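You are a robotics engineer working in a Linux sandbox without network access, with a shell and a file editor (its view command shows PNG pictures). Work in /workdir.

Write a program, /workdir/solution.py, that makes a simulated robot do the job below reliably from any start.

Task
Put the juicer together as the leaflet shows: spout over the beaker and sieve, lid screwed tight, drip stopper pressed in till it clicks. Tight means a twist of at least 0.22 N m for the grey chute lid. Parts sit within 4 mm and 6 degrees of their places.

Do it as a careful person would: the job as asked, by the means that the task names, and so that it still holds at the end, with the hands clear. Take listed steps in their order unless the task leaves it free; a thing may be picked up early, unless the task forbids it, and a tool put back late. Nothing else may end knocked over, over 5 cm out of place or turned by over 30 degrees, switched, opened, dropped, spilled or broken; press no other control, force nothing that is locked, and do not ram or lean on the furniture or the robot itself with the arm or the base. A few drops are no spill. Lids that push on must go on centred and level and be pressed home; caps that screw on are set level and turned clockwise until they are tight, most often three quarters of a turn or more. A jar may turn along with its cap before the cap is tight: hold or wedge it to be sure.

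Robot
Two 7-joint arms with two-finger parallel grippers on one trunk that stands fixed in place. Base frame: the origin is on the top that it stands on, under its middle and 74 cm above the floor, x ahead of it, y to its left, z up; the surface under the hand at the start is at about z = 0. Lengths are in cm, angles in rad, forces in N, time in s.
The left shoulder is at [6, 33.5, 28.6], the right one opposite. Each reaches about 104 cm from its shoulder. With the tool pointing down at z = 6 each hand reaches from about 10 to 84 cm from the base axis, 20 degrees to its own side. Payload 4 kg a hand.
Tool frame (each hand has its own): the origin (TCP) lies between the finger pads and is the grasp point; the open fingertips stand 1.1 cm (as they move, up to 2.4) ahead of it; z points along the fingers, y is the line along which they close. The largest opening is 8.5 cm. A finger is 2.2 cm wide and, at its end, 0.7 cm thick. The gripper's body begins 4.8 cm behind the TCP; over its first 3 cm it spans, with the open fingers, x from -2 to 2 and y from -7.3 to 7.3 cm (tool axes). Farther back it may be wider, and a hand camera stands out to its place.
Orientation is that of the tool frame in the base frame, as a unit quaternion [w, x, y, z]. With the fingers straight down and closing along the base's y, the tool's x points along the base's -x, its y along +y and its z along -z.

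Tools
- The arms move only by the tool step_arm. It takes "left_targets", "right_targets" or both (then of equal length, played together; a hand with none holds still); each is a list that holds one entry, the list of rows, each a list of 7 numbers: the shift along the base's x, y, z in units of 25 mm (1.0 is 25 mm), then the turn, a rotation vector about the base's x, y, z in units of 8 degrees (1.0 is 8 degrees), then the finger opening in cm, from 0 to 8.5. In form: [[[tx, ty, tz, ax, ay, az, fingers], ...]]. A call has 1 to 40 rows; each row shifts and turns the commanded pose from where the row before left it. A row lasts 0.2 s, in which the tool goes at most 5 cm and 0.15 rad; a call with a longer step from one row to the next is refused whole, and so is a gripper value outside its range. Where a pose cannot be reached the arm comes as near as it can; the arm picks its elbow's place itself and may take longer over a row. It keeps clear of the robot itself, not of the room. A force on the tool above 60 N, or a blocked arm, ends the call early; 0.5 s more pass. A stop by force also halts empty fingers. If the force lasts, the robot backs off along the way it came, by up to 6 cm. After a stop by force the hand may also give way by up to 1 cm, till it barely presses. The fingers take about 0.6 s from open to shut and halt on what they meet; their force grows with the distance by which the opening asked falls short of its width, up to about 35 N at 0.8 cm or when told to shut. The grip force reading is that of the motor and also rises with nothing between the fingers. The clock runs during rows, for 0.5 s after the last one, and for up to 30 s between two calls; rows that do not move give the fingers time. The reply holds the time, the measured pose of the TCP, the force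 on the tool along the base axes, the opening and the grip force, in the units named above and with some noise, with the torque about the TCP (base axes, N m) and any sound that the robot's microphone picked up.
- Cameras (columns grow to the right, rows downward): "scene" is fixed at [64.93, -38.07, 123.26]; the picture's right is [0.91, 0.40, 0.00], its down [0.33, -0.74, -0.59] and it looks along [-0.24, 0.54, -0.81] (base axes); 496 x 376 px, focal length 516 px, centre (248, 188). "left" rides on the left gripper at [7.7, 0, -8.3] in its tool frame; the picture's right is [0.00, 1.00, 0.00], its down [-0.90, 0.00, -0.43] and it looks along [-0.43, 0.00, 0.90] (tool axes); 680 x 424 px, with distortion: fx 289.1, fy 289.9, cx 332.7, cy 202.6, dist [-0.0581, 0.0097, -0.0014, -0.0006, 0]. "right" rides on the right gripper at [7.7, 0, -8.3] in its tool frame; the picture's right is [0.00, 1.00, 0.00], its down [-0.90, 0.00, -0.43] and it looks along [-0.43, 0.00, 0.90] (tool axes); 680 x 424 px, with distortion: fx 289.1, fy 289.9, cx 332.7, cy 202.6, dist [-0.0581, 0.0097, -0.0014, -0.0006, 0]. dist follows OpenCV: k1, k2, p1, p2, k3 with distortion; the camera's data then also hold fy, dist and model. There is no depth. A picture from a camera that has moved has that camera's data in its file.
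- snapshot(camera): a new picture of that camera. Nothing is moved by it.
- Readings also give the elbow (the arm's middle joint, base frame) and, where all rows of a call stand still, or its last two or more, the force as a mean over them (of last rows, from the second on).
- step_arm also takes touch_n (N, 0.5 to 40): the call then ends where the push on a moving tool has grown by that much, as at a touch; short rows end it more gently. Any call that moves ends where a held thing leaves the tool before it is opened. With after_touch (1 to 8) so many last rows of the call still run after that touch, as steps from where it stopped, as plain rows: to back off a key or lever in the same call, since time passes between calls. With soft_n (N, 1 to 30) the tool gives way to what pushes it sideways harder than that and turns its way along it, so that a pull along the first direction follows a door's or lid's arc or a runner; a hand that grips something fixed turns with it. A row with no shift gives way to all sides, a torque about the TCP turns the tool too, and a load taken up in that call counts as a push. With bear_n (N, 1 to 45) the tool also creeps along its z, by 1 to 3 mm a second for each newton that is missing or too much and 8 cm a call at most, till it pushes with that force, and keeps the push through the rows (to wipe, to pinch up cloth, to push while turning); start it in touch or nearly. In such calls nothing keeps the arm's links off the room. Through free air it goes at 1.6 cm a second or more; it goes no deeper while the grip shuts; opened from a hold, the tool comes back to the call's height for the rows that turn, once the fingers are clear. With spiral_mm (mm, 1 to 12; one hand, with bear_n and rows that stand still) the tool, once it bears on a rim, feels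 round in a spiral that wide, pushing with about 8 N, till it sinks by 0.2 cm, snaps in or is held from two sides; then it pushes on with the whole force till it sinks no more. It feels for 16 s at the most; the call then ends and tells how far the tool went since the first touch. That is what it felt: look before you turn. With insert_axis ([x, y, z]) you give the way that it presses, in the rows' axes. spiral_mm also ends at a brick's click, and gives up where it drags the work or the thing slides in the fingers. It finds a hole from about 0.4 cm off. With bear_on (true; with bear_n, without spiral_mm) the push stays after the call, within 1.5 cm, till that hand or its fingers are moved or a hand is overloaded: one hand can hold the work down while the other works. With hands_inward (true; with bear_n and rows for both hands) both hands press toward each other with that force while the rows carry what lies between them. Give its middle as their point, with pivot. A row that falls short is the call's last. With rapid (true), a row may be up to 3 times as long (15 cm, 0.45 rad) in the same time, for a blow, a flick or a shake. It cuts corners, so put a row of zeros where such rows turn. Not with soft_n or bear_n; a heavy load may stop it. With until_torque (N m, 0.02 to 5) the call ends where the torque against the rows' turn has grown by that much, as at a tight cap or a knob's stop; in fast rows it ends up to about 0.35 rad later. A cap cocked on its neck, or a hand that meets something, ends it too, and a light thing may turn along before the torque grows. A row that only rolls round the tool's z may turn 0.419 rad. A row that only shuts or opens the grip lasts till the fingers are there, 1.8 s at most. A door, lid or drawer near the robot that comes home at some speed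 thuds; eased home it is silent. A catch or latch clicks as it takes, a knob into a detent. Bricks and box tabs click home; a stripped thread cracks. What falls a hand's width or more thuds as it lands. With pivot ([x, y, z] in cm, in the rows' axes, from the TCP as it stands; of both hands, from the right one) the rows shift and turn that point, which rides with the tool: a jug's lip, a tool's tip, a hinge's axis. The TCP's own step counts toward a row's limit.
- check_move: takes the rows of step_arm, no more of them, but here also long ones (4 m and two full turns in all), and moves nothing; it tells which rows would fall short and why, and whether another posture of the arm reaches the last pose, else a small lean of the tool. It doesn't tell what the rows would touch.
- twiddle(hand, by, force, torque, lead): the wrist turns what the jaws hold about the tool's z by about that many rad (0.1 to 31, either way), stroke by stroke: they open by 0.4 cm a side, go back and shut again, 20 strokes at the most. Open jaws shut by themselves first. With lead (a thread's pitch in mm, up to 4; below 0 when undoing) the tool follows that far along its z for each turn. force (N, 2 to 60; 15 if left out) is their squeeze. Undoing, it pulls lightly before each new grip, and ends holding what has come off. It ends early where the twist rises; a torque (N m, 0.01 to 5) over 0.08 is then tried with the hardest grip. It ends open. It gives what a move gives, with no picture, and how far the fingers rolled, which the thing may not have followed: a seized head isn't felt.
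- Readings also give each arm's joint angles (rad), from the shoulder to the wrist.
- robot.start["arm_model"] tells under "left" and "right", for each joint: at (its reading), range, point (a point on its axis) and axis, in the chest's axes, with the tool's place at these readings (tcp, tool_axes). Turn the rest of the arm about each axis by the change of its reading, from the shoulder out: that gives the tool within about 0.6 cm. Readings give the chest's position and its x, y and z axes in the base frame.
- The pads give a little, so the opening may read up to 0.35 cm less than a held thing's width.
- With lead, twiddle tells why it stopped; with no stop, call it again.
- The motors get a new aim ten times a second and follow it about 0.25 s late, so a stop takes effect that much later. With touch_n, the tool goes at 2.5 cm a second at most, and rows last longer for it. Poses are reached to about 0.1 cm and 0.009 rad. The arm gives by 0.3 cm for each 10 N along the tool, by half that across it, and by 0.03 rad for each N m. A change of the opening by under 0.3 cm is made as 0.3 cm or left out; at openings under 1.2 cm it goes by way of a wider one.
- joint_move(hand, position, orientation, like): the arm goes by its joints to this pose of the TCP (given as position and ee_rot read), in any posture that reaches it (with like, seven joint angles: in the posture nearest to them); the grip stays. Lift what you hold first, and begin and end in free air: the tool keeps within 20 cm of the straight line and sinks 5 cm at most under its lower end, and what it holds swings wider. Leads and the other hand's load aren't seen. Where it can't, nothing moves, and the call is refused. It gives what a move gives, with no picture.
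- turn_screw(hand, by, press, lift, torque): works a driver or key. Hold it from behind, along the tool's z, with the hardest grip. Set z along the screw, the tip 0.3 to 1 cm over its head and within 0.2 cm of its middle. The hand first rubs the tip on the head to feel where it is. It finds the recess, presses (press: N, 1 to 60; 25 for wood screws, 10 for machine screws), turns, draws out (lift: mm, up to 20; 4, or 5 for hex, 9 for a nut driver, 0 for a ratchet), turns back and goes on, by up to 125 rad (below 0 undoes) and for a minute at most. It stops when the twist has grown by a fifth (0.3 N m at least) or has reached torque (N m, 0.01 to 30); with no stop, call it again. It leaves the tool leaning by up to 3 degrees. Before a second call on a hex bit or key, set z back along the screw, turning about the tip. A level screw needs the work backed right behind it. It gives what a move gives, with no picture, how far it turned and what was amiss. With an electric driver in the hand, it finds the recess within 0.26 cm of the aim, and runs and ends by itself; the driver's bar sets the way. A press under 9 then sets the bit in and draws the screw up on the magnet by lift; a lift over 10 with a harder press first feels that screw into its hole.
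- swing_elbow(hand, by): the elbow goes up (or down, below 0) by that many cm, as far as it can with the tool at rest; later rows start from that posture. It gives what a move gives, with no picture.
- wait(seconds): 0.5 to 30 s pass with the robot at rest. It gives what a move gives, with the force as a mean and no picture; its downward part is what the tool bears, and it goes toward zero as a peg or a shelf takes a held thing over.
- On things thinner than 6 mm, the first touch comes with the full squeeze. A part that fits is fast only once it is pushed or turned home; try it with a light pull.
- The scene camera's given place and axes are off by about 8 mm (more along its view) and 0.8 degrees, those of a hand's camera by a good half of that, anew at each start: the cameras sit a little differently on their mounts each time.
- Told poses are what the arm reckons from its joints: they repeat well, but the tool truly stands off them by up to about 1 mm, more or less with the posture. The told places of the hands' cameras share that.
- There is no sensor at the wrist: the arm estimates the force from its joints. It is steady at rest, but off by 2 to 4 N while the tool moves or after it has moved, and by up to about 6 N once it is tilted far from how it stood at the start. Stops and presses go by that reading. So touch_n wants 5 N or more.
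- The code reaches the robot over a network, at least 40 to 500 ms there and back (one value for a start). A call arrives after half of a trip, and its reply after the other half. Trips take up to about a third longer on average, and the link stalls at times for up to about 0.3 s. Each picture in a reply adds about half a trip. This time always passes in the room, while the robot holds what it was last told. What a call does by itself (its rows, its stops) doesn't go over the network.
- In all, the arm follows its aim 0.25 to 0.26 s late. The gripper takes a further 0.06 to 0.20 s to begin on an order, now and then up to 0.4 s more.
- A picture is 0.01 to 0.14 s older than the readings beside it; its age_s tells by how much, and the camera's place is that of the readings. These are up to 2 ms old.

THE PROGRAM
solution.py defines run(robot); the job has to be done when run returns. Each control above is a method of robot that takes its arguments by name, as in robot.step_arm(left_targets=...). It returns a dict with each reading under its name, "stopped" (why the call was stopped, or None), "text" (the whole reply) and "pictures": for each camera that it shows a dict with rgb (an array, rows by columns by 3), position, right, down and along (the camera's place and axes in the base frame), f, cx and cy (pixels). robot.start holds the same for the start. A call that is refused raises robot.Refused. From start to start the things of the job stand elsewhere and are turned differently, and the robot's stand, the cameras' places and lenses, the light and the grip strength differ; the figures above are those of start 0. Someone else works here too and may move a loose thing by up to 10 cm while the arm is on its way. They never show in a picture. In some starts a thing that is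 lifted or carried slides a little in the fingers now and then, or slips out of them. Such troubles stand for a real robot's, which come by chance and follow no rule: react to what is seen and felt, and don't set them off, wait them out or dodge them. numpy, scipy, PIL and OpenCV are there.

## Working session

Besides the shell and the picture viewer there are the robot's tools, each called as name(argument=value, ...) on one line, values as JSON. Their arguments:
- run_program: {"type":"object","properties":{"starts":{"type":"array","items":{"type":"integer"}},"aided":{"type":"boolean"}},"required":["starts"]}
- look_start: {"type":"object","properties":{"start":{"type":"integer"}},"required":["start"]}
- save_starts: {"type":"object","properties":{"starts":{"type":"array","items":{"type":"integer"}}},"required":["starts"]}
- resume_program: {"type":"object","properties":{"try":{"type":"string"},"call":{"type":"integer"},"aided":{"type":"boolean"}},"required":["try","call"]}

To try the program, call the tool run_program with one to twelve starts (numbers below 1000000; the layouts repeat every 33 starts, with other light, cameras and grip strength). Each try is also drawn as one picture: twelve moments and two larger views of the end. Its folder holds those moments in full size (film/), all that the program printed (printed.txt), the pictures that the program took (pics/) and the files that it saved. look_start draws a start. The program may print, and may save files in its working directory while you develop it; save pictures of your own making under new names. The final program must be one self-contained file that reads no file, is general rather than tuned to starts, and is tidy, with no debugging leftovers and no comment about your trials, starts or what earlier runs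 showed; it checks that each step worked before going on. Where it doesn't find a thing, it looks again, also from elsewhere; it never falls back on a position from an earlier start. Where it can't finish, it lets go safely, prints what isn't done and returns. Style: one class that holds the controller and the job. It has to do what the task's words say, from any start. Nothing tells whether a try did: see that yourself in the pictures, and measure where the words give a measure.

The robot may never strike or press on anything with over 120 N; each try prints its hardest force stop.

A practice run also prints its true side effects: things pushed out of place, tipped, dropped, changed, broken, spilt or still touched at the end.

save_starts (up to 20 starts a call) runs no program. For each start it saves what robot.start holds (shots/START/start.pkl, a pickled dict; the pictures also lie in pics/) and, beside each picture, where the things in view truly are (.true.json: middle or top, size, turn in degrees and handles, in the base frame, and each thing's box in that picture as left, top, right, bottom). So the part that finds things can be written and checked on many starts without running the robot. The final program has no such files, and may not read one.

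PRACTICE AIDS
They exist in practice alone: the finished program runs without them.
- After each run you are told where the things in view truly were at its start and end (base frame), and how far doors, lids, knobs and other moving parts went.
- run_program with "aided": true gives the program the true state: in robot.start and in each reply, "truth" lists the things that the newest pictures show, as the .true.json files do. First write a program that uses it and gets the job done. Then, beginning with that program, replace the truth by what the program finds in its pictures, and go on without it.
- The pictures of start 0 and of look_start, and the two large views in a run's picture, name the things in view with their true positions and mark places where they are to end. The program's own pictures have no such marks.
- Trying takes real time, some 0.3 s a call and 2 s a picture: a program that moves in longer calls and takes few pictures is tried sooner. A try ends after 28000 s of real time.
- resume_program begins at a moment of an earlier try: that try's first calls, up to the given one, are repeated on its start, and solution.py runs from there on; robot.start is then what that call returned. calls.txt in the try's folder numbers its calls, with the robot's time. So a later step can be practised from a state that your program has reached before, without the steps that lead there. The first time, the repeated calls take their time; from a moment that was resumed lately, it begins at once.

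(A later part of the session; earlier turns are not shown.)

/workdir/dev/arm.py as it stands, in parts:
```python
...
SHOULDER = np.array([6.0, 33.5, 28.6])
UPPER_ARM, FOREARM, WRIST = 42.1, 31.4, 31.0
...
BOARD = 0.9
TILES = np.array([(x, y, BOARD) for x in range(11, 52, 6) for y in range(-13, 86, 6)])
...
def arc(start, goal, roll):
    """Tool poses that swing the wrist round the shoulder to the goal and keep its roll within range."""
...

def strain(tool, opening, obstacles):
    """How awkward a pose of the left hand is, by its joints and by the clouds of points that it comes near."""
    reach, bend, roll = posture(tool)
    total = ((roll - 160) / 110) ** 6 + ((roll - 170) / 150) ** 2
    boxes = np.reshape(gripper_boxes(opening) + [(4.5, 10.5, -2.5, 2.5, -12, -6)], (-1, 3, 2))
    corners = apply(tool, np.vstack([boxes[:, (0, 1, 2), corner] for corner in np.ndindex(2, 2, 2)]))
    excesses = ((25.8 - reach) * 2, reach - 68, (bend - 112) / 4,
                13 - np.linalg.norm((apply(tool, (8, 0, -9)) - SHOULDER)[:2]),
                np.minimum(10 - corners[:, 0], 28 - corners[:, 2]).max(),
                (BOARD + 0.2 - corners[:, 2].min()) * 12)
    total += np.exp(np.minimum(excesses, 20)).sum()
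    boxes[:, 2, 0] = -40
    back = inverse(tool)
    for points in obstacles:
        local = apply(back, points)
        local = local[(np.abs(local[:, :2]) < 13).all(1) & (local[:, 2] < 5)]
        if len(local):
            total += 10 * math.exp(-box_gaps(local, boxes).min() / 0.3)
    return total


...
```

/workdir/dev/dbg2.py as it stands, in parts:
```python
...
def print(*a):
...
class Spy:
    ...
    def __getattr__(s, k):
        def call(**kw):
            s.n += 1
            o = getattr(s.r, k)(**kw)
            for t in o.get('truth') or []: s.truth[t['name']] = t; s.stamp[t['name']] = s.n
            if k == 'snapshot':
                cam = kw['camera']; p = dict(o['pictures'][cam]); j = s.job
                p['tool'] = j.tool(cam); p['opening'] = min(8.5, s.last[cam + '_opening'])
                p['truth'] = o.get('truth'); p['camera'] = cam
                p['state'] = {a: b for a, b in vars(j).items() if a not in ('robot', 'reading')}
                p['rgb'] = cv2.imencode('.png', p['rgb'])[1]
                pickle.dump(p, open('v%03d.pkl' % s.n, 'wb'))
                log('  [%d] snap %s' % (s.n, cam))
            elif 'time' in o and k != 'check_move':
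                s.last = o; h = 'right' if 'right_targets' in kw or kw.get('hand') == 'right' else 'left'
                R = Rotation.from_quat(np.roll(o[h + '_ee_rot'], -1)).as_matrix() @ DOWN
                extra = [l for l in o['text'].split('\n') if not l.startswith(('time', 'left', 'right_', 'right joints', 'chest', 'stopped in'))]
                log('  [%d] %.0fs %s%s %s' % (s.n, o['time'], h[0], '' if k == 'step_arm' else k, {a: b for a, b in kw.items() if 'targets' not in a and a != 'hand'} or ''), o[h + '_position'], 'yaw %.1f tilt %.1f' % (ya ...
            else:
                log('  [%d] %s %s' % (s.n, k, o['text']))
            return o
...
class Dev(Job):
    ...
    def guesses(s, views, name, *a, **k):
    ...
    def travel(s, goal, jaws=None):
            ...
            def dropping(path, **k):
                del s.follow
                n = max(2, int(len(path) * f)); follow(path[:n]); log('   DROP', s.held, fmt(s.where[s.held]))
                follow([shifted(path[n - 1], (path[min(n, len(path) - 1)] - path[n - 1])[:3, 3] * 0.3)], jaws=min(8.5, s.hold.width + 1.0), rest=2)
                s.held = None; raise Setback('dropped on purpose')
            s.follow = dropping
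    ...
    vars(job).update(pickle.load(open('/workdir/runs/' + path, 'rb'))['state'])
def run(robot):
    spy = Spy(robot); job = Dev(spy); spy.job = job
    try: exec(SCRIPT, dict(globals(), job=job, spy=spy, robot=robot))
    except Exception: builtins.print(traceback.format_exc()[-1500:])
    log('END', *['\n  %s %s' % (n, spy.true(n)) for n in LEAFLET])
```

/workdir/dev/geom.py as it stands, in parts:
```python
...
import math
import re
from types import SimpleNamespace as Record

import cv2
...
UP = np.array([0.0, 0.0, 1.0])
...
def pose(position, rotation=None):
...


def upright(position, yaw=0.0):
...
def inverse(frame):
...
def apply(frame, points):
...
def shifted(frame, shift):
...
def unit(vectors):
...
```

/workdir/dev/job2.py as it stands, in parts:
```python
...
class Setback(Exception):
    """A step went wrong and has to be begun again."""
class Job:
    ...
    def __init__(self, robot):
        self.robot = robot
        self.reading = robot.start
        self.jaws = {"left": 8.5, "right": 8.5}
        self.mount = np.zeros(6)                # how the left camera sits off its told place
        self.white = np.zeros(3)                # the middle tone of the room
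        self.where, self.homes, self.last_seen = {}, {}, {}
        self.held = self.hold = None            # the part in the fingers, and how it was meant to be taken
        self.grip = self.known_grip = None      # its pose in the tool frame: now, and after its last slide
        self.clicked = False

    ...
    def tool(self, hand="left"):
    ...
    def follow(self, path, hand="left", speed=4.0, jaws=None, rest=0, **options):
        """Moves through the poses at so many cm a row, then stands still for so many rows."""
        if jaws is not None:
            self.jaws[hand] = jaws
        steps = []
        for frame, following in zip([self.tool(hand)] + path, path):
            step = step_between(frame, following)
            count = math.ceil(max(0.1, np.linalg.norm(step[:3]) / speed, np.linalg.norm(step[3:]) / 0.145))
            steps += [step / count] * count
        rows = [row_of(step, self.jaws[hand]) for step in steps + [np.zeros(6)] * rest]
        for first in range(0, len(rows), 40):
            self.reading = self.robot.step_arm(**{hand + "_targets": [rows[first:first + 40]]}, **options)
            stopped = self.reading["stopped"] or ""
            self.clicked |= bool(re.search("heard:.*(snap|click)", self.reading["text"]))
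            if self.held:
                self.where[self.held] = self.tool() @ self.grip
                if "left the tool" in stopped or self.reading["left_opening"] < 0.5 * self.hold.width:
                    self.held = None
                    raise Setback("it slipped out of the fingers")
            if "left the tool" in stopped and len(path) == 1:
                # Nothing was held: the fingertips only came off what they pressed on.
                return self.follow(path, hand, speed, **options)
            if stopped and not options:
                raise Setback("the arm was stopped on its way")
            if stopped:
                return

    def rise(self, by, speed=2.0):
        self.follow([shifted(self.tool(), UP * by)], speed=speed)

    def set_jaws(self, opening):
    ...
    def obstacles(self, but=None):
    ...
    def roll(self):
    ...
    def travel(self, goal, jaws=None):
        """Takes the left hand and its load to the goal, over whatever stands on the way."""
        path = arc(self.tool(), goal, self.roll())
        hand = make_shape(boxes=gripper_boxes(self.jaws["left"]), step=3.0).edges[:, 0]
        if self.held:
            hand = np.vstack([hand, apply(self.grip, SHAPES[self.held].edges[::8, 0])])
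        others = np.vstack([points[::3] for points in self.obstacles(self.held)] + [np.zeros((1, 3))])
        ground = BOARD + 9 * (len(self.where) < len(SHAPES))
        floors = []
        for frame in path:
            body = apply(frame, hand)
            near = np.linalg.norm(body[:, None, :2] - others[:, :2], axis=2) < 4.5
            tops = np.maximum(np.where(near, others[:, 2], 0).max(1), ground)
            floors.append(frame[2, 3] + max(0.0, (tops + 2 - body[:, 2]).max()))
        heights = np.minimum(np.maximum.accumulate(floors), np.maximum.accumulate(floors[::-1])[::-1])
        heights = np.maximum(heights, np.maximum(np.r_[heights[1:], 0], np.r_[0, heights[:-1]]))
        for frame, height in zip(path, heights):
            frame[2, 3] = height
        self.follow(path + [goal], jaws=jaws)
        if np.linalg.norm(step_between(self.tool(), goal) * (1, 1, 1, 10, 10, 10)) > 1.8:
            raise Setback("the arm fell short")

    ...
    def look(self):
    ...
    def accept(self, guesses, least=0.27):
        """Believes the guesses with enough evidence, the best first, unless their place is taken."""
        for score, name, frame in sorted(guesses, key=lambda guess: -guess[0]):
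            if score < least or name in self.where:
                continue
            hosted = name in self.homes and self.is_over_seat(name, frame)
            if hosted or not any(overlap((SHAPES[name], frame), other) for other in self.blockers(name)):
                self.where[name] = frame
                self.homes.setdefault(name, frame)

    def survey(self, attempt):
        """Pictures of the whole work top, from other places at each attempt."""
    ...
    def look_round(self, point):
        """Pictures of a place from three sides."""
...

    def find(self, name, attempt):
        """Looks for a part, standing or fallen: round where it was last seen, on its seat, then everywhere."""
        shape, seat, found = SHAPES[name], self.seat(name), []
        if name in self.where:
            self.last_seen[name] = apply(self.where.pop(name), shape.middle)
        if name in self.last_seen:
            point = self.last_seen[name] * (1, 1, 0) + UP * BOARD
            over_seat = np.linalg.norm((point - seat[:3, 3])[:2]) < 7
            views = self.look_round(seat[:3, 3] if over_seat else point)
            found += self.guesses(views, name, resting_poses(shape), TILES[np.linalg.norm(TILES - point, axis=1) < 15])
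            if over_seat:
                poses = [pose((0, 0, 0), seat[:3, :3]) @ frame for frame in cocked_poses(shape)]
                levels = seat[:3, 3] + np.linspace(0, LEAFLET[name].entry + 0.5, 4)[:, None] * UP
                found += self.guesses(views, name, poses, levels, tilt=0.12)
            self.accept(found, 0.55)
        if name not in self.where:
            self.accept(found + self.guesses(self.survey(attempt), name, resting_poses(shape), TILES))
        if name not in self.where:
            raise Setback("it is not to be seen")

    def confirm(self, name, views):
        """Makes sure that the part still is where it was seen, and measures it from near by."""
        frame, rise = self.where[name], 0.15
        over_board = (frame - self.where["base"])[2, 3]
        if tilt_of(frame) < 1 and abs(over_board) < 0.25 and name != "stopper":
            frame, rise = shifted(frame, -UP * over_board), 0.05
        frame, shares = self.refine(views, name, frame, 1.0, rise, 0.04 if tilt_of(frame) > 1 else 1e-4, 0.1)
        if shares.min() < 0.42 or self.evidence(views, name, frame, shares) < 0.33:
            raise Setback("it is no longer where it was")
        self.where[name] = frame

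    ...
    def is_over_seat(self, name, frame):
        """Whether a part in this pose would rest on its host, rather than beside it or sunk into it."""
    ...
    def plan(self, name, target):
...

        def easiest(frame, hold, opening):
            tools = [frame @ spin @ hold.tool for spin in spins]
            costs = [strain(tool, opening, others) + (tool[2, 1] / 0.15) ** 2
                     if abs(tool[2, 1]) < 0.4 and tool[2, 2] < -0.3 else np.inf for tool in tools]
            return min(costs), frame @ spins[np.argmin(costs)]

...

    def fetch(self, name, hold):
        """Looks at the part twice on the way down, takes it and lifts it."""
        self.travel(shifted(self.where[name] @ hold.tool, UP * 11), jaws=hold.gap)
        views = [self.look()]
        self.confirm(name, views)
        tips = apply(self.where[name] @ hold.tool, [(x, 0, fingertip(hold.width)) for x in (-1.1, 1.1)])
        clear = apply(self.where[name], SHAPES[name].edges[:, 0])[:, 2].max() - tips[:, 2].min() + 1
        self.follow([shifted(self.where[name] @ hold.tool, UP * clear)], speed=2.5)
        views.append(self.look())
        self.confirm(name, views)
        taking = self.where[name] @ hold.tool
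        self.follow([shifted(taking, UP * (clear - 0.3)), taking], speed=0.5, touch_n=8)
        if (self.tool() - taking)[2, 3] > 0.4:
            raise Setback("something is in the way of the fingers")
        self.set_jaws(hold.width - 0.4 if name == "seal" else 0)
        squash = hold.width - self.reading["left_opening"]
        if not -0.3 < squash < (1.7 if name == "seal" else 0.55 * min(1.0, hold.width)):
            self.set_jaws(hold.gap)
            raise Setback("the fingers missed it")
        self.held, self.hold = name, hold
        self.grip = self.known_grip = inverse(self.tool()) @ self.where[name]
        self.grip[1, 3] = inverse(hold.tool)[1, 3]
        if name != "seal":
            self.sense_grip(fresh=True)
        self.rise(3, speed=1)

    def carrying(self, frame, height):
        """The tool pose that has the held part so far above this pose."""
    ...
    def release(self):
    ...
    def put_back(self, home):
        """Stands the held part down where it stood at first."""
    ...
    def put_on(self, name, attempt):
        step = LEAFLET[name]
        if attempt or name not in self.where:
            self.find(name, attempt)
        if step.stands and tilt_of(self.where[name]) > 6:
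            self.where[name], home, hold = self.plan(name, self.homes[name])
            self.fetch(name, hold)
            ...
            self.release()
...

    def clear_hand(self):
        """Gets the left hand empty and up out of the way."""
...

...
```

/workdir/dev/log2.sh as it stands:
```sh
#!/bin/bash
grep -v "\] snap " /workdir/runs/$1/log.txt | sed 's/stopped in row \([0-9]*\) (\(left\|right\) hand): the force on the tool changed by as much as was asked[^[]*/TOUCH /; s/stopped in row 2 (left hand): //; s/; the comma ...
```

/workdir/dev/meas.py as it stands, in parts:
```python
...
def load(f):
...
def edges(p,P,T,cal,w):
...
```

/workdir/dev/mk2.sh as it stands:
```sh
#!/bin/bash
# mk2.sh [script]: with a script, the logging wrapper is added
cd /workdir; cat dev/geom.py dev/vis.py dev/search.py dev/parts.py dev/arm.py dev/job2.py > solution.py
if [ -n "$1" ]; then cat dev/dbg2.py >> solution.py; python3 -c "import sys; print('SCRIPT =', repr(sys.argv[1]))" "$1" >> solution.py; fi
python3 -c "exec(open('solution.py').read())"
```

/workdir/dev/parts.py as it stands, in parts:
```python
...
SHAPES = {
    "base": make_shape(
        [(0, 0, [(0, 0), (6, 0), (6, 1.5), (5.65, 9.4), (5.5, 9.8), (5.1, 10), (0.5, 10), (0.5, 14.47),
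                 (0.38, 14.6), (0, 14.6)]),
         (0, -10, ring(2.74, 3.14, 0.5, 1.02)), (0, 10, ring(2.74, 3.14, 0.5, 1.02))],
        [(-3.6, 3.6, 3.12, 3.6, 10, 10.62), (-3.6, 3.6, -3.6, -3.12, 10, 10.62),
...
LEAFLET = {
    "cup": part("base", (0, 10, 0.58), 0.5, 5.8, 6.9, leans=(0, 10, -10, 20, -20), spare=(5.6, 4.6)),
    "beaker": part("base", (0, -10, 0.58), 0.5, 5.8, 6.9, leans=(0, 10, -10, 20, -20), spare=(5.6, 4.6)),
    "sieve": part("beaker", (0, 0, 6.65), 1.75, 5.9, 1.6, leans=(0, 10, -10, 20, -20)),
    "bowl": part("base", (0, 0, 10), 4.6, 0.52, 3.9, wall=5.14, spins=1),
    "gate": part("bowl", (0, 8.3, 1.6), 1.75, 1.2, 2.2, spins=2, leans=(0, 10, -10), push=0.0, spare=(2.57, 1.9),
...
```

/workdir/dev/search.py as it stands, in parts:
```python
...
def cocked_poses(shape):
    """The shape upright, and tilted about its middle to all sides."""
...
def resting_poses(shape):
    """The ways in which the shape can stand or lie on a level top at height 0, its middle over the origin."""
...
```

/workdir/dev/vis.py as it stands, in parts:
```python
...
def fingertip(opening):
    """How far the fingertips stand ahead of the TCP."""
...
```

```bash
cd /workdir; dev/log2.sh 023_start123 200 | grep "guesses\|RESULT" | tail -62 | grep -A1 "guesses" | grep -v "^--" | cut -c1-170; grep -h -B3 -A2 "left the tool" runs/016*/log.txt runs/019*/log.txt | cut -c1-260 | head -40
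```

```text
   guesses basket 4s 0.80 [32.6  0.5  4.5] t0 | 0.28 [32.8  2.4  4.3] t0 | 0.24 [21.6  7.3  4.4] t0 | 0.22 [24.9 24.4  4.5] t0 TRUE@17 [32.5, 0.5, 4.4] yaw 90.0 tilt 0 z 
   guesses auger 3s 0.79 [32.6 10.5  3.9] t0 | 0.31 [41.  18.4  3.7] t0 | 0.16 [33.8 58.   3.7] t0 | 0.16 [40.4 33.5  3.7] t0 TRUE@17 [32.5, 10.5, 3.8] yaw 90.0 tilt 0 z 
   guesses lid 3s 0.69 [20.7 57.9  5. ] t0 | 0.39 [19.5  6.1  4.9] t0 | 0.35 [ 7.4 47.8  4.9] t0 | 0.29 [20.   9.2  5. ] t0 TRUE@17 [20.7, 57.8, 4.9] yaw 90.0 tilt 0 z [0
   guesses hopper 2s 0.75 [33.9 58.4  3.1] t0 | 0.30 [41.3 25.5  3.1] t0 | 0.25 [32.9 71.6  3. ] t0 | 0.18 [32.6  0.5  3. ] t0 TRUE@17 [33.9, 58.3, 3.0] yaw 90.0 tilt 0 z
   guesses pusher 1s 0.70 [21.5 69.6  5.3] t0 | 0.36 [33.   1.7  5.3] t0 | 0.36 [40.9 27.3  5.3] t0 | 0.23 [20.7 57.9  5.5] t0 TRUE@17 [21.5, 69.5, 5.3] yaw 90.0 tilt 0 z
   RESULT cup True [-0.02 -0.01  0.04] tilt 0 yaw -120 TRUE@32 [23.4, 44.9, 5.7] yaw 105.0 tilt 0 z [1.5, 9.9]
   guesses cup 4s 1.01 [23.4 44.9  5.7] t0 | 0.59 [23.4 45.   6. ] t179 | 0.45 [22.6 43.5  3.4] t86 | 0.39 [23. 44.  3.] t87 TRUE@40 [23.4, 44.9, 5.7] yaw 105.0 tilt 0 z 
   guesses cup 1s 1.03 [23.5 45.   5.7] t0 | 0.52 [24.3 44.   5.9] t24 | 0.48 [22.5 44.1  5.7] t22 | 0.48 [22.3 45.4  5.8] t22 TRUE@40 [23.4, 44.9, 5.7] yaw 105.0 tilt 0 
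   RESULT cup True [-0.03 -0.06 -0.02] tilt 0 yaw -120 TRUE@40 [23.4, 44.9, 5.7] yaw 105.0 tilt 0 z [1.5, 9.9]
   guesses beaker 3s 0.74 [23.5 25.2  5.7] t0 | 0.54 [23.5 25.1  5.9] t179 | 0.37 [23.9 26.8  3.7] t90 | 0.34 [23.3 26.7  3.9] t89 TRUE@63 [23.5, 25.1, 5.7] yaw 45.0 tilt
   guesses beaker 1s 0.74 [23.5 25.1  5.7] t1 | 0.64 [23.5 25.3  5.7] t2 | 0.44 [24.4 24.9  6. ] t17 | 0.38 [22.3 25.7  5.9] t24 TRUE@63 [23.5, 25.1, 5.7] yaw 45.0 tilt 0
   RESULT beaker True [ 0.    0.1  -0.07] tilt 1 yaw 120 TRUE@63 [23.5, 25.1, 5.7] yaw 45.0 tilt 0 z [1.5, 9.9]
   guesses sieve 4s 0.42 [24.7 29.   2.7] t62 | 0.37 [24.7 29.3  2.6] t62 | 0.29 [19.8 13.8  1. ] t0 | 0.26 [19.1 13.7  2.3] t64 TRUE@86 [23.6, 25.2, 9.6] yaw -15.0 tilt 
   guesses sieve 1s 0.81 [23.6 25.2  9.6] t0 | 0.57 [23.8 25.2 10. ] t17 | 0.50 [23.6 25.  10.3] t27 | 0.47 [23.6 25.4 10.3] t28 TRUE@86 [23.6, 25.2, 9.6] yaw -15.0 tilt 
   RESULT sieve True [ 0.08 -0.08  0.01] tilt 0 yaw -15 TRUE@86 [23.6, 25.2, 9.6] yaw -15.0 tilt 0 z [8.1, 11.0]
   guesses bowl 25s 0.31 [21.3 34.7  6.7] t91 | 0.27 [21.4 31.   6.6] t90 | 0.22 [24.7 31.3  5.8] t90 | 0.14 [23.6 34.3  3.3] t175 TRUE@109 [23.5, 35.1, 13.9] yaw 90.0 ti
   guesses bowl 3s 0.65 [23.5 35.2 14.4] t0 | 0.64 [23.5 35.2 14.4] t0 | 0.25 [24.7 35.6 17.8] t25 | 0.24 [22.9 34.4 17.6] t27 TRUE@109 [23.5, 35.1, 13.9] yaw 90.0 tilt 0
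   RESULT bowl True [-0.05  0.04  0.02] tilt 0 yaw -0 TRUE@109 [23.5, 35.1, 13.9] yaw 90.0 tilt 0 z [10.9, 16.9]
   guesses gate 6s 0.12 [18.9 38.2  2.8] t0 | 0.09 [18.9 38.2  2.8] t0 | 0.02 [28.4 38.7  2.3] t0 | 0.02 [28.3 38.5  2.1] t0 TRUE@132 [23.5, 43.3, 14.3] yaw 89.0 tilt 0 z
   guesses gate 1s 0.72 [23.5 43.4 14.3] t3 | 0.48 [23.7 43.3 15.4] t22 | 0.47 [23.7 43.4 15.7] t22 | 0.43 [23.4 43.8 15.5] t22 TRUE@132 [23.5, 43.3, 14.3] yaw 89.0 tilt 
   RESULT gate True [-0.04  0.11 -0.03] tilt 3 yaw 176 TRUE@132 [23.5, 43.3, 14.3] yaw 89.0 tilt 0 z [12.5, 16.1]
   guesses stopper 3s 0.35 [24.6 23.3  1.9] t63 | 0.14 [16.8 26.8  2.8] t61 | 0.12 [16.8 26.7  2.2] t0 | 0.00 [23.8 33.9  1.8] t63 TRUE@168 [23.7, 26.4, 14.6] yaw -6.0 ti
   guesses stopper 1s 0.71 [23.7 26.4 14.7] t2 TRUE@168 [23.7, 26.4, 14.6] yaw -6.0 tilt 0 z [13.4, 15.8]
   RESULT stopper True [ 0.15 -0.07  0.04] tilt 2 yaw 120 TRUE@168 [23.7, 26.4, 14.6] yaw -6.0 tilt 0 z [13.4, 15.8]
   guesses seal 2s 0.02 [25.9 29.   1.4] t0 | 0.01 [22.2 41.4  1.7] t0 | 0.01 [25.9 29.3  1.1] t179 | 0.01 [21.2 38.5  1.6] t178 TRUE@199 [23.5, 34.9, 12.8] yaw 92.0 tilt
   guesses seal 1s 0.86 [23.5 35.  12.7] t1 | 0.86 [23.5 35.  12.8] t1 | 0.68 [23.5 35.  13. ] t29 TRUE@199 [23.5, 34.9, 12.8] yaw 92.0 tilt 0 z [12.1, 13.4]
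   RESULT seal True [ 0.02 -0.1  -0.02] tilt 1 yaw 180 TRUE@199 [23.5, 34.9, 12.8] yaw 92.0 tilt 0 z [12.1, 13.4]
   guesses wiper 5s 0.01 [22.8 28.5  6. ] t89 | 0.01 [25.7 31.3  5.6] t89 | 0.01 [25.1 29.5  5.6] t87 | 0.01 [24.  29.6  4.3] t0 TRUE@228 [23.6, 34.9, 15.1] yaw 30.0 tilt
   guesses wiper 2s 0.75 [23.6 35.  15.2] t0 | 0.28 [23.4 35.  16.3] t9 | 0.23 [23.8 34.8 16.2] t24 | 0.21 [23.5 35.6 18.7] t24 TRUE@228 [23.6, 34.9, 15.1] yaw 30.0 tilt 
   RESULT wiper True [ 0.05 -0.1   0.05] tilt 0 yaw -150 TRUE@228 [23.6, 34.9, 15.1] yaw 30.0 tilt 0 z [12.1, 18.1]
   guesses basket 5s 0.47 [24.6 26.8  4.5] t79 | 0.42 [23.4 44.   4. ] t84 | 0.37 [23.6 43.8  4. ] t81 | 0.30 [23.6 44.6  4. ] t179 TRUE@251 [23.6, 34.9, 15.6] yaw 135.0 
   guesses basket 1s 0.77 [23.6 35.  15.7] t0 | 0.43 [25.1 34.2 15.1] t24 | 0.37 [24.6 34.9 17.3] t28 | 0.35 [23.3 34.6 17.7] t13 TRUE@251 [23.6, 34.9, 15.6] yaw 135.0 ti
   RESULT basket True [ 0.03 -0.1   0.05] tilt 0 yaw 180 TRUE@251 [23.6, 34.9, 15.6] yaw 135.0 tilt 0 z [12.1, 19.1]
   guesses auger 5s 0.15 [26.4 27.   3.8] t0 | 0.13 [26.8 26.8  2.6] t109 | 0.12 [27.1 28.5  1.9] t112 | 0.09 [19.5 42.4  3.9] t0 TRUE@274 [23.5, 35.0, 16.3] yaw 135.0 ti
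   guesses auger 1s 0.65 [23.5 35.  16.5] t1 | 0.41 [24.7 35.6 18.3] t30 | 0.39 [23.4 36.2 18.9] t14 | 0.38 [23.9 35.  18.1] t15 TRUE@274 [23.5, 35.0, 16.3] yaw 135.0 til
   RESULT auger True [-0.01 -0.11  0.17] tilt 1 yaw 180 TRUE@274 [23.5, 35.0, 16.3] yaw 135.0 tilt 0 z [13.4, 19.2]
   guesses lid 5s 0.34 [ 7.5 44.6  4.9] t0 | 0.26 [ 7.5 43.8  5.4] t130 | 0.24 [23.7 34.9  4.5] t178 | 0.23 [ 7.9 44.   5.1] t131 TRUE@301 [23.5, 35.0, 20.1] yaw 40.0 til
   guesses lid 1s 0.65 [23.6 35.  20.2] t0 | 0.38 [23.7 35.  20.6] t8 | 0.26 [22.9 35.8 21.7] t25 TRUE@301 [23.5, 35.0, 20.1] yaw 40.0 tilt 0 z [16.1, 24.1]
   RESULT lid True [0.05 0.   0.04] tilt 0 yaw -165 TRUE@301 [23.5, 35.0, 20.1] yaw 40.0 tilt 0 z [16.1, 24.1]
   guesses hopper 5s 0.29 [21.6 25.5  3.8] t63 | 0.28 [25.6 24.8  4.1] t59 | 0.27 [21.6 26.3  4.2] t63 | 0.25 [28.6 27.1  4.4] t61 TRUE@328 [23.7, 35.0, 25.0] yaw 39.0 ti
   guesses hopper 1s 0.83 [23.7 35.1 25.1] t0 | 0.83 [23.7 35.1 25.1] t1 | 0.42 [23.5 34.6 25.6] t25 TRUE@328 [23.7, 35.0, 25.0] yaw 39.0 tilt 0 z [22.9, 27.1]
   RESULT hopper True [-0.04 -0.   -0.04] tilt 1 yaw -15 TRUE@328 [23.7, 35.0, 25.0] yaw 39.0 tilt 0 z [22.9, 27.1]
   guesses pusher 5s 0.38 [22.8 45.3  5.8] t177 | 0.37 [23.  45.8  5.3] t0 | 0.36 [20.9 42.7  4.9] t180 | 0.36 [26.5 27.1  5.6] t0 TRUE@351 [23.7, 35.0, 24.3] yaw 45.0 ti
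   guesses pusher 1s 0.75 [23.7 35.1 24.3] t0 | 0.33 [23.9 35.1 26.2] t8 | 0.32 [23.2 36.1 27.8] t14 | 0.32 [23.2 36.8 26.1] t22 TRUE@351 [23.7, 35.0, 24.3] yaw 45.0 tilt
   RESULT pusher True [-0.05 -0.02 -0.01] tilt 0 yaw 30 TRUE@351 [23.7, 35.0, 24.3] yaw 45.0 tilt 0 z [19.9, 28.7]
  [141] 286s l  [23.66, 35.03, 19.75] yaw -164.7 tilt 4.2 F [0.5, 2.2, -0.3] g 2.28 0.1 j4 2.34 j6 0.96 j7 -0.01  
  [142] 289s l {'touch_n': 6} [23.73, 35.1, 15.86] yaw -164.7 tilt 4.2 F [1.1, 1.8, -0.3] g 2.28 0.0 j4 2.43 j6 0.78 j7 -0.11 stopped in row 12 (left hand): the force on the tool changed by as much as was asked; the commanded pose now lies on the row's line, a
  [143] 291s l {'bear_n': 45} [23.7, 35.02, 15.78] yaw -164.6 tilt 3.4 F [-6.1, 1.2, 46.2] g 2.45 5.6 j4 2.44 j6 0.76 j7 -0.13  
  [144] 292s l  [23.56, 35.05, 17.48] yaw -164.4 tilt 3.8 F [0.3, 1.0, -1.9] g 2.28 0.0 j4 2.40 j6 0.85 j7 -0.07 stopped in row 2 (left hand): the held thing left the tool; the commanded pose is now the measured one 
>>> seal: the arm was stopped on its way
  [145] 293s l  [23.55, 35.06, 17.45] yaw -164.4 tilt 3.9 F [0.2, 1.0, -1.6] g 3.08 0.0 j4 2.40 j6 0.85 j7 -0.07  
--
  [149] 298s l  [23.67, 34.93, 19.82] yaw -164.9 tilt 3.9 F [0.2, 1.9, 0.2] g 2.28 0.0 j4 2.35 j6 0.96 j7 -0.02  
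  [150] 301s l {'touch_n': 6} [23.7, 35.03, 15.86] yaw -164.9 tilt 3.9 F [1.1, 2.1, 0.7] g 2.28 0.0 j4 2.44 j6 0.77 j7 -0.11 stopped in row 12 (left hand): the force on the tool changed by as much as was asked; the commanded pose now lies on the row's line, as
  [151] 303s l {'bear_n': 45} [23.71, 34.97, 15.79] yaw -164.9 tilt 3.8 F [-7.4, 0.3, 47.4] g 2.45 5.2 j4 2.44 j6 0.77 j7 -0.14  
  [152] 304s l  [23.57, 34.99, 17.46] yaw -164.9 tilt 4.2 F [1.2, 0.6, -0.7] g 2.28 0.0 j4 2.40 j6 0.86 j7 -0.07 stopped in row 2 (left hand): the held thing left the tool; the commanded pose is now the measured one 
>>> seal: the arm was stopped on its way
  [153] 305s l  [23.59, 35.04, 17.45] yaw -164.9 tilt 4.3 F [1.4, 0.5, -0.6] g 3.08 0.1 j4 2.40 j6 0.86 j7 -0.07  
--
  [157] 310s l  [23.72, 34.99, 19.75] yaw -164.9 tilt 4.3 F [1.0, 0.6, -0.6] g 2.28 0.0 j4 2.34 j6 0.96 j7 -0.03  
  [158] 314s l {'touch_n': 6} [23.74, 35.16, 15.86] yaw -164.9 tilt 4.2 F [1.7, 1.3, 0.4] g 2.28 0.0 j4 2.43 j6 0.78 j7 -0.11 stopped in row 12 (left hand): the force on the tool changed by as much as was asked; the commanded pose now lies on the row's line, a
  [159] 315s l {'bear_n': 45} [23.77, 35.06, 15.78] yaw -164.8 tilt 3.8 F [-5.3, 2.3, 46.6] g 2.48 7.1 j4 2.44 j6 0.77 j7 -0.13  
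  [160] 316s l  [23.57, 35.07, 17.89] yaw -164.8 tilt 4.0 F [0.3, 2.6, -1.9] g 2.28 0.1 j4 2.39 j6 0.88 j7 -0.07 stopped in row 3 (left hand): the held thing left the tool; the commanded pose is now the measured one 
>>> seal: the arm was stopped on its way
  [161] 318s l  [23.58, 35.06, 17.87] yaw -164.8 tilt 4.0 F [0.4, 2.6, -1.9] g 3.08 0.1 j4 2.39 j6 0.88 j7 -0.07  
--
  [165] 322s l  [23.64, 35.03, 19.7] yaw -164.8 tilt 4.1 F [0.4, 0.0, 0.5] g 2.28 0.1 j4 2.35 j6 0.96 j7 -0.04  
  [166] 326s l {'touch_n': 6} [23.78, 35.09, 15.84] yaw -164.9 tilt 4.2 F [0.7, 1.4, 0.7] g 2.28 0.0 j4 2.43 j6 0.78 j7 -0.12 stopped in row 12 (left hand): the force on the tool changed by as much as was asked; the commanded pose now lies on the row's line, a
  [167] 328s l {'bear_n': 45} [23.79, 35.0, 15.8] yaw -164.8 tilt 3.6 F [-6.5, 1.5, 45.8] g 2.45 6.1 j4 2.44 j6 0.76 j7 -0.14  
  [168] 329s l  [23.67, 35.05, 17.5] yaw -164.8 tilt 3.9 F [-0.2, 1.2, -1.2] g 2.28 0.1 j4 2.40 j6 0.85 j7 -0.08 stopped in row 2 (left hand): the held thing left the tool; the commanded pose is now the measured one 
>>> seal: the arm was stopped on its way
  [169] 330s l  [23.66, 35.05, 17.48] yaw -164.8 tilt 4.0 F [-0.3, 1.1, -1.5] g 3.08 0.0 j4 2.40 j6 0.85 j7 -0.08  
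--
  [173] 335s l  [23.72, 35.0, 19.76] yaw -164.8 tilt 4.0 F [0.3, 1.1, 0.1] g 2.28 0.0 j4 2.35 j6 0.96 j7 -0.05  
  [174] 338s l {'touch_n': 6} [23.82, 35.06, 15.87] yaw -164.8 tilt 4.0 F [2.2, 1.6, 0.6] g 2.28 0.0 j4 2.43 j6 0.78 j7 -0.12 stopped in row 12 (left hand): the force on the tool changed by as much as was asked; the commanded pose now lies on the row's line, a
  [175] 340s l {'bear_n': 45} [23.76, 34.97, 15.79] yaw -164.8 tilt 3.4 F [-4.9, 0.8, 46.2] g 2.45 4.9 j4 2.44 j6 0.76 j7 -0.14  
  [176] 341s l  [23.62, 34.99, 17.88] yaw -164.8 tilt 4.1 F [-0.2, 1.6, -0.5] g 2.28 0.1 j4 2.39 j6 0.87 j7 -0.08 stopped in row 3 (left hand): the held thing left the tool; the commanded pose is now the measured one 
>>> seal: the arm was stopped on its way
  [177] 342s l  [23.63, 34.99, 17.88] yaw -164.7 tilt 4.1 F [-0.2, 1.4, -0.6] g 3.08 0.0 j4 2.39 j6 0.87 j7 -0.08  
--
  [181] 347s l  [23.58, 35.0, 19.84] yaw -164.7 tilt 3.9 F [1.3, 1.3, 0.7] g 2.28 0.0 j4 2.35 j6 0.97 j7 -0.05  
  [182] 350s l {'touch_n': 6} [23.78, 35.03, 15.85] yaw -164.8 tilt 4.0 F [0.4, 0.9, -0.3] g 2.28 0.0 j4 2.43 j6 0.78 j7 -0.12 stopped in row 12 (left hand): the force on the tool changed by as much as was asked; the commanded pose now lies on the row's line, 
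  [183] 352s l {'bear_n': 45} [23.77, 35.0, 15.79] yaw -164.7 tilt 3.4 F [-6.4, 0.6, 44.5] g 2.45 5.0 j4 2.44 j6 0.76 j7 -0.13  
  [184] 353s l  [23.69, 34.95, 17.41] yaw -164.7 tilt 3.9 F [-0.7, 0.1, -1.1] g 2.28 0.0 j4 2.40 j6 0.85 j7 -0.10 stopped in row 2 (left hand): the held thing left the tool; the commanded pose is now the measured one 
>>> seal: the arm was stopped on its waygrep: runs/016*/log.txt: No such file or directory
```

```bash
cd /workdir; grep -l "left the tool" runs/016*/printed.txt; grep -h -B6 -A3 "left the tool" runs/016*/printed.txt | cut -c1-230 | head -24; echo; for f in runs/019*/log.txt runs/02[03]*/log.txt; do dev/log2.sh $(basename $(dirname $f)) 400 | awk '/^seal plan/{f=1;n=0} f&&/^  \[/{n++; if(n>=4&&n<=6) {match($0,/ g [0-9.]+ [0-9.]+/); printf "%s |", substr($0,RSTART,RLENGTH)}} END{print ""}'; done; python3 - <<'E'
import pickle,glob
d=pickle.load(open(glob.glob('/workdir/shots/*/start.pkl')[0],'rb')); print(d.keys()); print(d['arm_model']['left'])
E
```

```text
runs/016_start101/printed.txt
  [127] 193s l  [41.1, 33.55, 6.83] yaw -165.1 tilt 3.5 F [-2.3, -1.4, -2.6] Mz -0.05 g 3.2 2.6 j4 2.08 j7 -0.67 lag [-0.13  0.25 -0.7 ]  
  [128] 197s l  [23.78, 35.1, 19.48] yaw -165.1 tilt 4.2 F [-0.4, -1.3, 0.5] Mz -0.14 g 3.2 2.9 j4 2.35 j7 0.00 lag [-0.13  0.27 -0.69]  
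  [129] snap left
   grip seal [-0.06  0.03  0.02] [ 0.  -0.3 -0. ] 0.69 | [-0.14  0.    0.15] p-0.6 0.72 | [-0.23  0.    0.31] p-2.3 0.78 true [ 0.03 -0.    0.07] tilt 1 err [-0.08 -0.12  0.01]
   fit bowl [-0.006  0.042  0.006] [ 0.   -0.01 -0.16] [0.61] -> [23.59 35.05 10.96]
   off [ 0.04 -0.05 -0.02] [-0.2  0.9  0.1]
  [130] 199s l {'touch_n': 7} [23.86, 35.11, 17.94] yaw -164.9 tilt 3.2 F [-1.0, -0.2, -0.3] Mz -0.04 g 3.4 0.1 j4 2.39 j7 -0.01 lag [0. 0. 0.] stopped in row 6 (left hand): the held thing left the tool; the commanded pose is now 
SETBACK seal slipped out of the fingers
  [131] 200s l  [23.85, 35.1, 17.94] yaw -165.1 tilt 3.2 F [-1.0, -0.1, -0.2] Mz -0.04 g 5.2 0.0 j4 2.39 j7 -0.01 lag [-0.01 -0.01  0.  ]  
  [132] 201s l  [23.85, 35.1, 25.96] yaw -165.1 tilt 3.0 F [-0.4, -1.1, -1.7] Mz -0.06 g 5.2 0.0 j4 2.20 j7 0.12 lag [-0.01 -0.01  0.02]  

 g 2.52 19.6 | g 3.39 1.3 | g 3.39 1.8 |
 g 3.16 5.3 | g 3.13 5.0 | g 3.13 4.9 | g 2.45 5.2 | g 2.28 0.0 | g 3.08 0.1 | g 2.48 7.1 | g 2.28 0.1 | g 3.08 0.1 | g 2.45 6.1 | g 2.28 0.1 | g 3.08 0.0 | g 2.45 4.9 | g 2.28 0.1 | g 3.08 0.0 | g 2.45 5.0 | g 2.28 0.0 | g 3.08 0.0 | g 2.45 5.4 | g 2.28 0.0 | g 3.08 0.0 |

 g 3.23 2.7 | g 3.23 2.7 | g 3.23 2.4 |
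 g 3.27 2.3 | g 3.27 2.4 | g 3.27 3.0 |
 g 3.23 2.2 | g 3.23 2.4 | g 3.23 2.3 |
 g 3.27 2.5 | g 3.27 2.1 | g 3.27 2.0 |
 g 3.26 2.3 | g 3.26 2.1 | g 3.26 2.2 |
 g 3.29 2.1 | g 3.29 2.2 | g 3.29 1.9 |
 g 3.28 2.0 | g 3.28 2.8 | g 3.28 2.5 | g 3.04 22.9 | g 3.33 0.0 | g 4.13 0.1 | g 3.33 4.1 | g 3.28 3.9 | g 3.28 4.0 |
 g 3.19 4.2 | g 3.17 3.7 | g 3.17 4.4 | g 2.28 0.1 | g 2.28 0.0 | g 2.28 0.1 |

dict_keys(['stopped', 'text', 'time', 'left_position', 'left_ee_rot', 'left_ft_force', 'left_moment', 'left_opening', 'left_finger_force', 'left_joint angles', 'left_elbow', 'right_position', 'right_ee_rot', 'right_ft_force', 'right_moment', 'right_opening', 'right_finger_force', 'right_joint angles', 'right_elbow', 'chest position', 'chest axes', 'pictures', 'arm_model'])
{'at': [-0.40998, 0.38485, 0.41452, 1.3343, -0.15272, 1.45386, -2.32635], 'range': [[-3.05433, 3.05433], [-2.19911, 2.19911], [-3.05433, 3.05433], [0.03491, 2.53073], [-3.05433, 3.05433], [-2.04204, 2.04204], [-3.05433, 3.05433]], 'point': [[6.0, 33.0, -12.83], [5.79, 33.49, 0.0], [12.77, 37.23, 19.5], [20.47, 39.93, 38.91], [35.11, 54.56, 36.37], [42.34, 62.21, 35.14], [42.35, 62.19, 18.39]], 'axis': [[0.0, 0.0, -1.0], [-0.3986, 0.9171, 0.0], [0.3443, 0.1496, 0.9269], [-0.7072, 0.6906, 0.1512], [0.681, 0.7229, -0.1169], [-0.7279, 0.6857, 0.0001], [-0.0001, 0.0, -1.0]], 'slides': [False, False, False, False, False, False, False], 'tcp': [42.35, 62.19, 4.19], 'tool_axes': [[-1.0, 0.0, 0.0001], [0.0, 1.0, 0.0], [-0.0001, 0.0, -1.0]]}
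```

```bash
cd /workdir; grep -c "left the tool" runs/0[01]*/printed.txt | grep -v ":0"; grep -h "SETBACK" runs/01*/printed.txt | sort | uniq -c; sed -n '/    def find(self/,/    def sense_grip/p;/    def plan/,/    def carrying/p' dev/job2.py | head -5 >/dev/null
python3 - <<'E'
import re
p='dev/job2.py'; s=open(p).read()
def rep(a,b,n=1):
    global s
    assert s.count(a)>=1,a
    s=s.replace(a,b)
rep('''        self.where, self.homes, self.last_seen = {}, {}, {}
''','''        self.where, self.homes, self.last_seen = {}, {}, {}
        self.undone = set(SHAPES)
''')
rep('''                    self.held = None
                    raise Setback("it slipped out of the fingers")
''','''                    self.note_fall()
                    raise Setback("it slipped out of the fingers")
''')
rep('''    def rise(self, by, speed=2.0):''','''    def forget(self, name):
        self.undone.add(name)
        if name in self.where:
            self.last_seen[name] = apply(self.where.pop(name), SHAPES[name].middle)

    def note_fall(self):
        """The held part has fallen, and may have knocked over whatever stood free near by."""
        fall, self.held = self.where[self.held], None
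        for name in self.undone | ({"cup", "beaker", "sieve"} if "bowl" in self.undone else set()):
            if name in self.where and np.linalg.norm((self.where[name] - fall)[:2, 3]) < 15:
                self.forget(name)

    def rise(self, by, speed=2.0):''')
rep('''        path = arc(self.tool(), goal, self.roll())
''','''        outward = apply(self.tool(), -UP * WRIST) - SHOULDER
        if abs((self.reading["left_elbow"] - SHOULDER) @ unit(np.cross(UP, outward))) > 17:
            self.reading = self.robot.swing_elbow(hand="left", by=30)
        path = arc(self.tool(), goal, self.roll())
''')
a=s.index("    def find(self, name, attempt):"); b=s.index("    def confirm(")
s=s[:a]+'''    def find(self, name, attempt):
        """Looks for a part, standing or fallen: round where it was last seen, on its seat, then everywhere."""
        shape, found = SHAPES[name], []
        if name in self.last_seen:
            point = self.last_seen[name] * (1, 1, 0) + UP * BOARD
            seat = self.seat(name) if LEAFLET[name].host in self.where else None
            near_seat = seat is not None and np.linalg.norm((point - seat[:3, 3])[:2]) < 7
            views = self.look_round(seat[:3, 3] if near_seat else point)
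            found += self.guesses(views, name, resting_poses(shape), TILES[np.linalg.norm(TILES - point, axis=1) < 15])
            if near_seat:
                poses = [pose((0, 0, 0), seat[:3, :3]) @ frame for frame in cocked_poses(shape)]
                levels = seat[:3, 3] + np.linspace(0, LEAFLET[name].entry + 0.5, 4)[:, None] * UP
                found += self.guesses(views, name, poses, levels, tilt=0.12)
            self.accept(found, 0.55)
        if name not in self.where:
            self.accept(found + self.guesses(self.survey(attempt), name, resting_poses(shape), TILES))

'''+s[b:]
rep('''            hosted = name in self.homes and self.is_over_seat(name, frame)
''','''            hosted = name in self.homes and LEAFLET[name].host in self.where and self.is_over_seat(name, frame)
''')
rep('''        def easiest(frame, hold, opening):
            tools = [frame @ spin @ hold.tool for spin in spins]
            costs = [strain(tool, opening, others) + (tool[2, 1] / 0.15) ** 2
''','''        def easiest(frame, hold, opening):
            floor = BOARD * (apply(frame, SHAPES[name].edges[:, 0])[:, 2].min() > BOARD / 2)
            tools = [frame @ spin @ hold.tool for spin in spins]
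            costs = [strain(tool, opening, others, floor) + (tool[2, 1] / 0.15) ** 2
''')
a=s.index("    def fetch(self"); b=s.index("        squash = hold.width")
s=s[:a]+'''    def fetch(self, name, hold):
        """Looks at the part twice on the way in, takes it and lifts it."""
        points = apply(inverse(hold.tool), SHAPES[name].edges[:, 0])
        clear = fingertip(hold.width) - points[np.abs(points[:, 0]) < 3, 2].min() + 1

        def short(by):
            return self.where[name] @ hold.tool @ pose(-UP * by)

        self.travel(short(11), jaws=hold.gap)
        views = [self.look()]
        self.confirm(name, views)
        self.follow([short(clear)], speed=2.5)
        views.append(self.look())
        self.confirm(name, views)
        self.follow([short(clear - 0.3), short(0)], speed=0.5, touch_n=8)
        if np.linalg.norm((self.tool() - short(0))[:3, 3]) > 0.45:
            raise Setback("something is in the way of the fingers")
        self.set_jaws(hold.width - 0.7 if name == "seal" else 0)
'''+s[b:]
rep('''        if attempt or name not in self.where:
            self.find(name, attempt)
''','''        for other in LEAFLET:
            if other not in self.where:
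                self.find(other, attempt)
        if name not in self.where:
            raise Setback("it is not to be seen")
''')
a=s.index("    def clear_hand(self):"); b=s.index("def run(robot):")
s=s[:a]+'''    def clear_hand(self, go_home):
        """Gets the left hand empty and up out of the way; its load goes home, or else onto what is below."""
        if self.held and go_home:
            self.rise(3)
            home, others = self.homes[self.held], self.obstacles(self.held)
            spins = np.arange(LEAFLET[self.held].spins) * 360 / LEAFLET[self.held].spins
            self.put_back(min((home @ upright((0, 0, 0), yaw) for yaw in spins),
                              key=lambda frame: strain(self.carrying(frame, 0), self.hold.gap, others)))
        elif self.held:
            self.follow([shifted(self.tool(), -UP * self.tool()[2, 3])], speed=0.5, touch_n=6)
            self.release()
        self.set_jaws(min(8.5, max(self.jaws["left"], self.reading["left_opening"] + 0.8, 1.4)))
        self.rise(min(8.0, max(0.0, 36 - self.tool()[2, 3])))

    def succeeds(self, what, action, *arguments):
        try:
            action(*arguments)
            return True
        except (Setback, self.robot.Refused) as why:
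            print(f"{what}: {why}")
            return False

    def get_clear(self):
        for go_home in (True, True, False):
            if self.succeeds("hand", self.clear_hand, go_home):
                return

    def run(self):
        order, setbacks = ["base", *LEAFLET], dict.fromkeys(SHAPES, 0)
        while self.undone and not self.held and max(setbacks.values()) < 7:
            name = min(self.undone, key=order.index)
            if self.succeeds(name, self.take_stock if name == "base" else partial(self.put_on, name), setbacks[name]):
                self.undone.remove(name)
                print(f"{name}: in place")
            else:
                setbacks[name] += 1
                self.get_clear()
                self.forget(name)
        self.get_clear()
        left = [name for name in LEAFLET if name in self.undone]
        print("Not done: " + ", ".join(left) if left else "The juicer is put together.")


'''+s[b:]
open(p,'w').write(s)
p='dev/geom.py'; s=open(p).read()
rep("import re\n","import re\nfrom functools import partial\n"); open(p,'w').write(s)
p='dev/arm.py'; s=open(p).read()
rep("def strain(tool, opening, obstacles):","def strain(tool, opening, obstacles, floor=BOARD):")
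rep("(BOARD + 0.2 - corners","(floor + 0.2 - corners"); open(p,'w').write(s)
p='dev/dbg2.py'; s=open(p).read()
rep("s.held = None; raise Setback('dropped on purpose')","s.note_fall(); raise Setback('dropped on purpose')")
rep("extra or '', (o['stopped']","'el %.0f' % ((np.array(o['left_elbow']) - SHOULDER) @ unit(np.cross(UP, np.array(o['left_position']) - WRIST * Rotation.from_quat(np.roll(o['left_ee_rot'], -1)).as_matrix()[:, 2] - SHOULDER))), extra or '', (o['stopped']")
open(p,'w').write(s)
E
dev/mk2.sh; sed -n '/def plan/,/def carrying/p' dev/job2.py
```

```text
runs/010_start21/printed.txt:1
runs/016_start101/printed.txt:1
      1 SETBACK auger does not go in
      2 SETBACK bowl is no longer where it was
      1 SETBACK lid is no longer where it was
      2 SETBACK seal does not go in
      1 SETBACK seal is no longer where it was
      1 SETBACK seal slipped out of the fingers
      1 SETBACK sieve is no longer where it was
      1 SETBACK stopper does not go home
    def plan(self, name, target):
        """The easiest way to bring the part to the target: its pose and the target's, as spun, and the hold."""
        others, lying = self.obstacles(name), tilt_of(self.where[name]) > 6
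        spins = [upright((0, 0, 0), yaw) for yaw in np.arange(LEAFLET[name].spins) * 360 / LEAFLET[name].spins]

        def easiest(frame, hold, opening):
            floor = BOARD * (apply(frame, SHAPES[name].edges[:, 0])[:, 2].min() > BOARD / 2)
            tools = [frame @ spin @ hold.tool for spin in spins]
            costs = [strain(tool, opening, others, floor) + (tool[2, 1] / 0.15) ** 2
                     if abs(tool[2, 1]) < 0.4 and tool[2, 2] < -0.3 else np.inf for tool in tools]
            return min(costs), frame @ spins[np.argmin(costs)]

        plans = []
        for hold in holds(name, lying):
            take, start = easiest(self.where[name], hold, hold.gap)
            if take < 60:
                put, end = easiest(target, hold, hold.width + 0.8)
                plans.append((take + put + hold.penalty, start, end, hold))
        for cost, start, end, hold in sorted(plans, key=lambda entry: entry[0])[:12]:
            if cost < 80 and (not lying or self.within_reach(start @ hold.tool, end @ hold.tool)):
                return start, end, hold
        raise Setback("the hand cannot get at it")

    def fetch(self, name, hold):
        """Looks at the part twice on the way in, takes it and lifts it."""
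        points = apply(inverse(hold.tool), SHAPES[name].edges[:, 0])
        clear = fingertip(hold.width) - points[np.abs(points[:, 0]) < 3, 2].min() + 1

        def short(by):
            return self.where[name] @ hold.tool @ pose(-UP * by)

        self.travel(short(11), jaws=hold.gap)
        views = [self.look()]
        self.confirm(name, views)
        self.follow([short(clear)], speed=2.5)
        views.append(self.look())
        self.confirm(name, views)
        self.follow([short(clear - 0.3), short(0)], speed=0.5, touch_n=8)
        if np.linalg.norm((self.tool() - short(0))[:3, 3]) > 0.45:
            raise Setback("something is in the way of the fingers")
        self.set_jaws(hold.width - 0.7 if name == "seal" else 0)
        squash = hold.width - self.reading["left_opening"]
        if not -0.3 < squash < (1.7 if name == "seal" else 0.55 * min(1.0, hold.width)):
            self.set_jaws(hold.gap)
            raise Setback("the fingers missed it")
        self.held, self.hold = name, hold
        self.grip = self.known_grip = inverse(self.tool()) @ self.where[name]
        self.grip[1, 3] = inverse(hold.tool)[1, 3]
        if name != "seal":
            self.sense_grip(fresh=True)
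        self.rise(3, speed=1)

    def carrying(self, frame, height):
```

```bash
cd /workdir; cat > /tmp/cases.txt <<'E'
Dev.drops={'basket':0.4,'lid':0.4,'hopper':0.4,'pusher':0.7}
Dev.drops={'beaker':0.9,'stopper':0.3,'wiper':0.4,'pusher':0.4}
Dev.drops={'bowl':0.2,'gate':0.9,'auger':0.6,'lid':0.2}
Dev.drops={'sieve':0.95,'bowl':0.95,'seal':0.95,'wiper':0.95,'basket':0.95,'lid':0.95,'hopper':0.95}
E
dev/mk2.sh "next_case(); job.run()"
```

```text
(no output)
```

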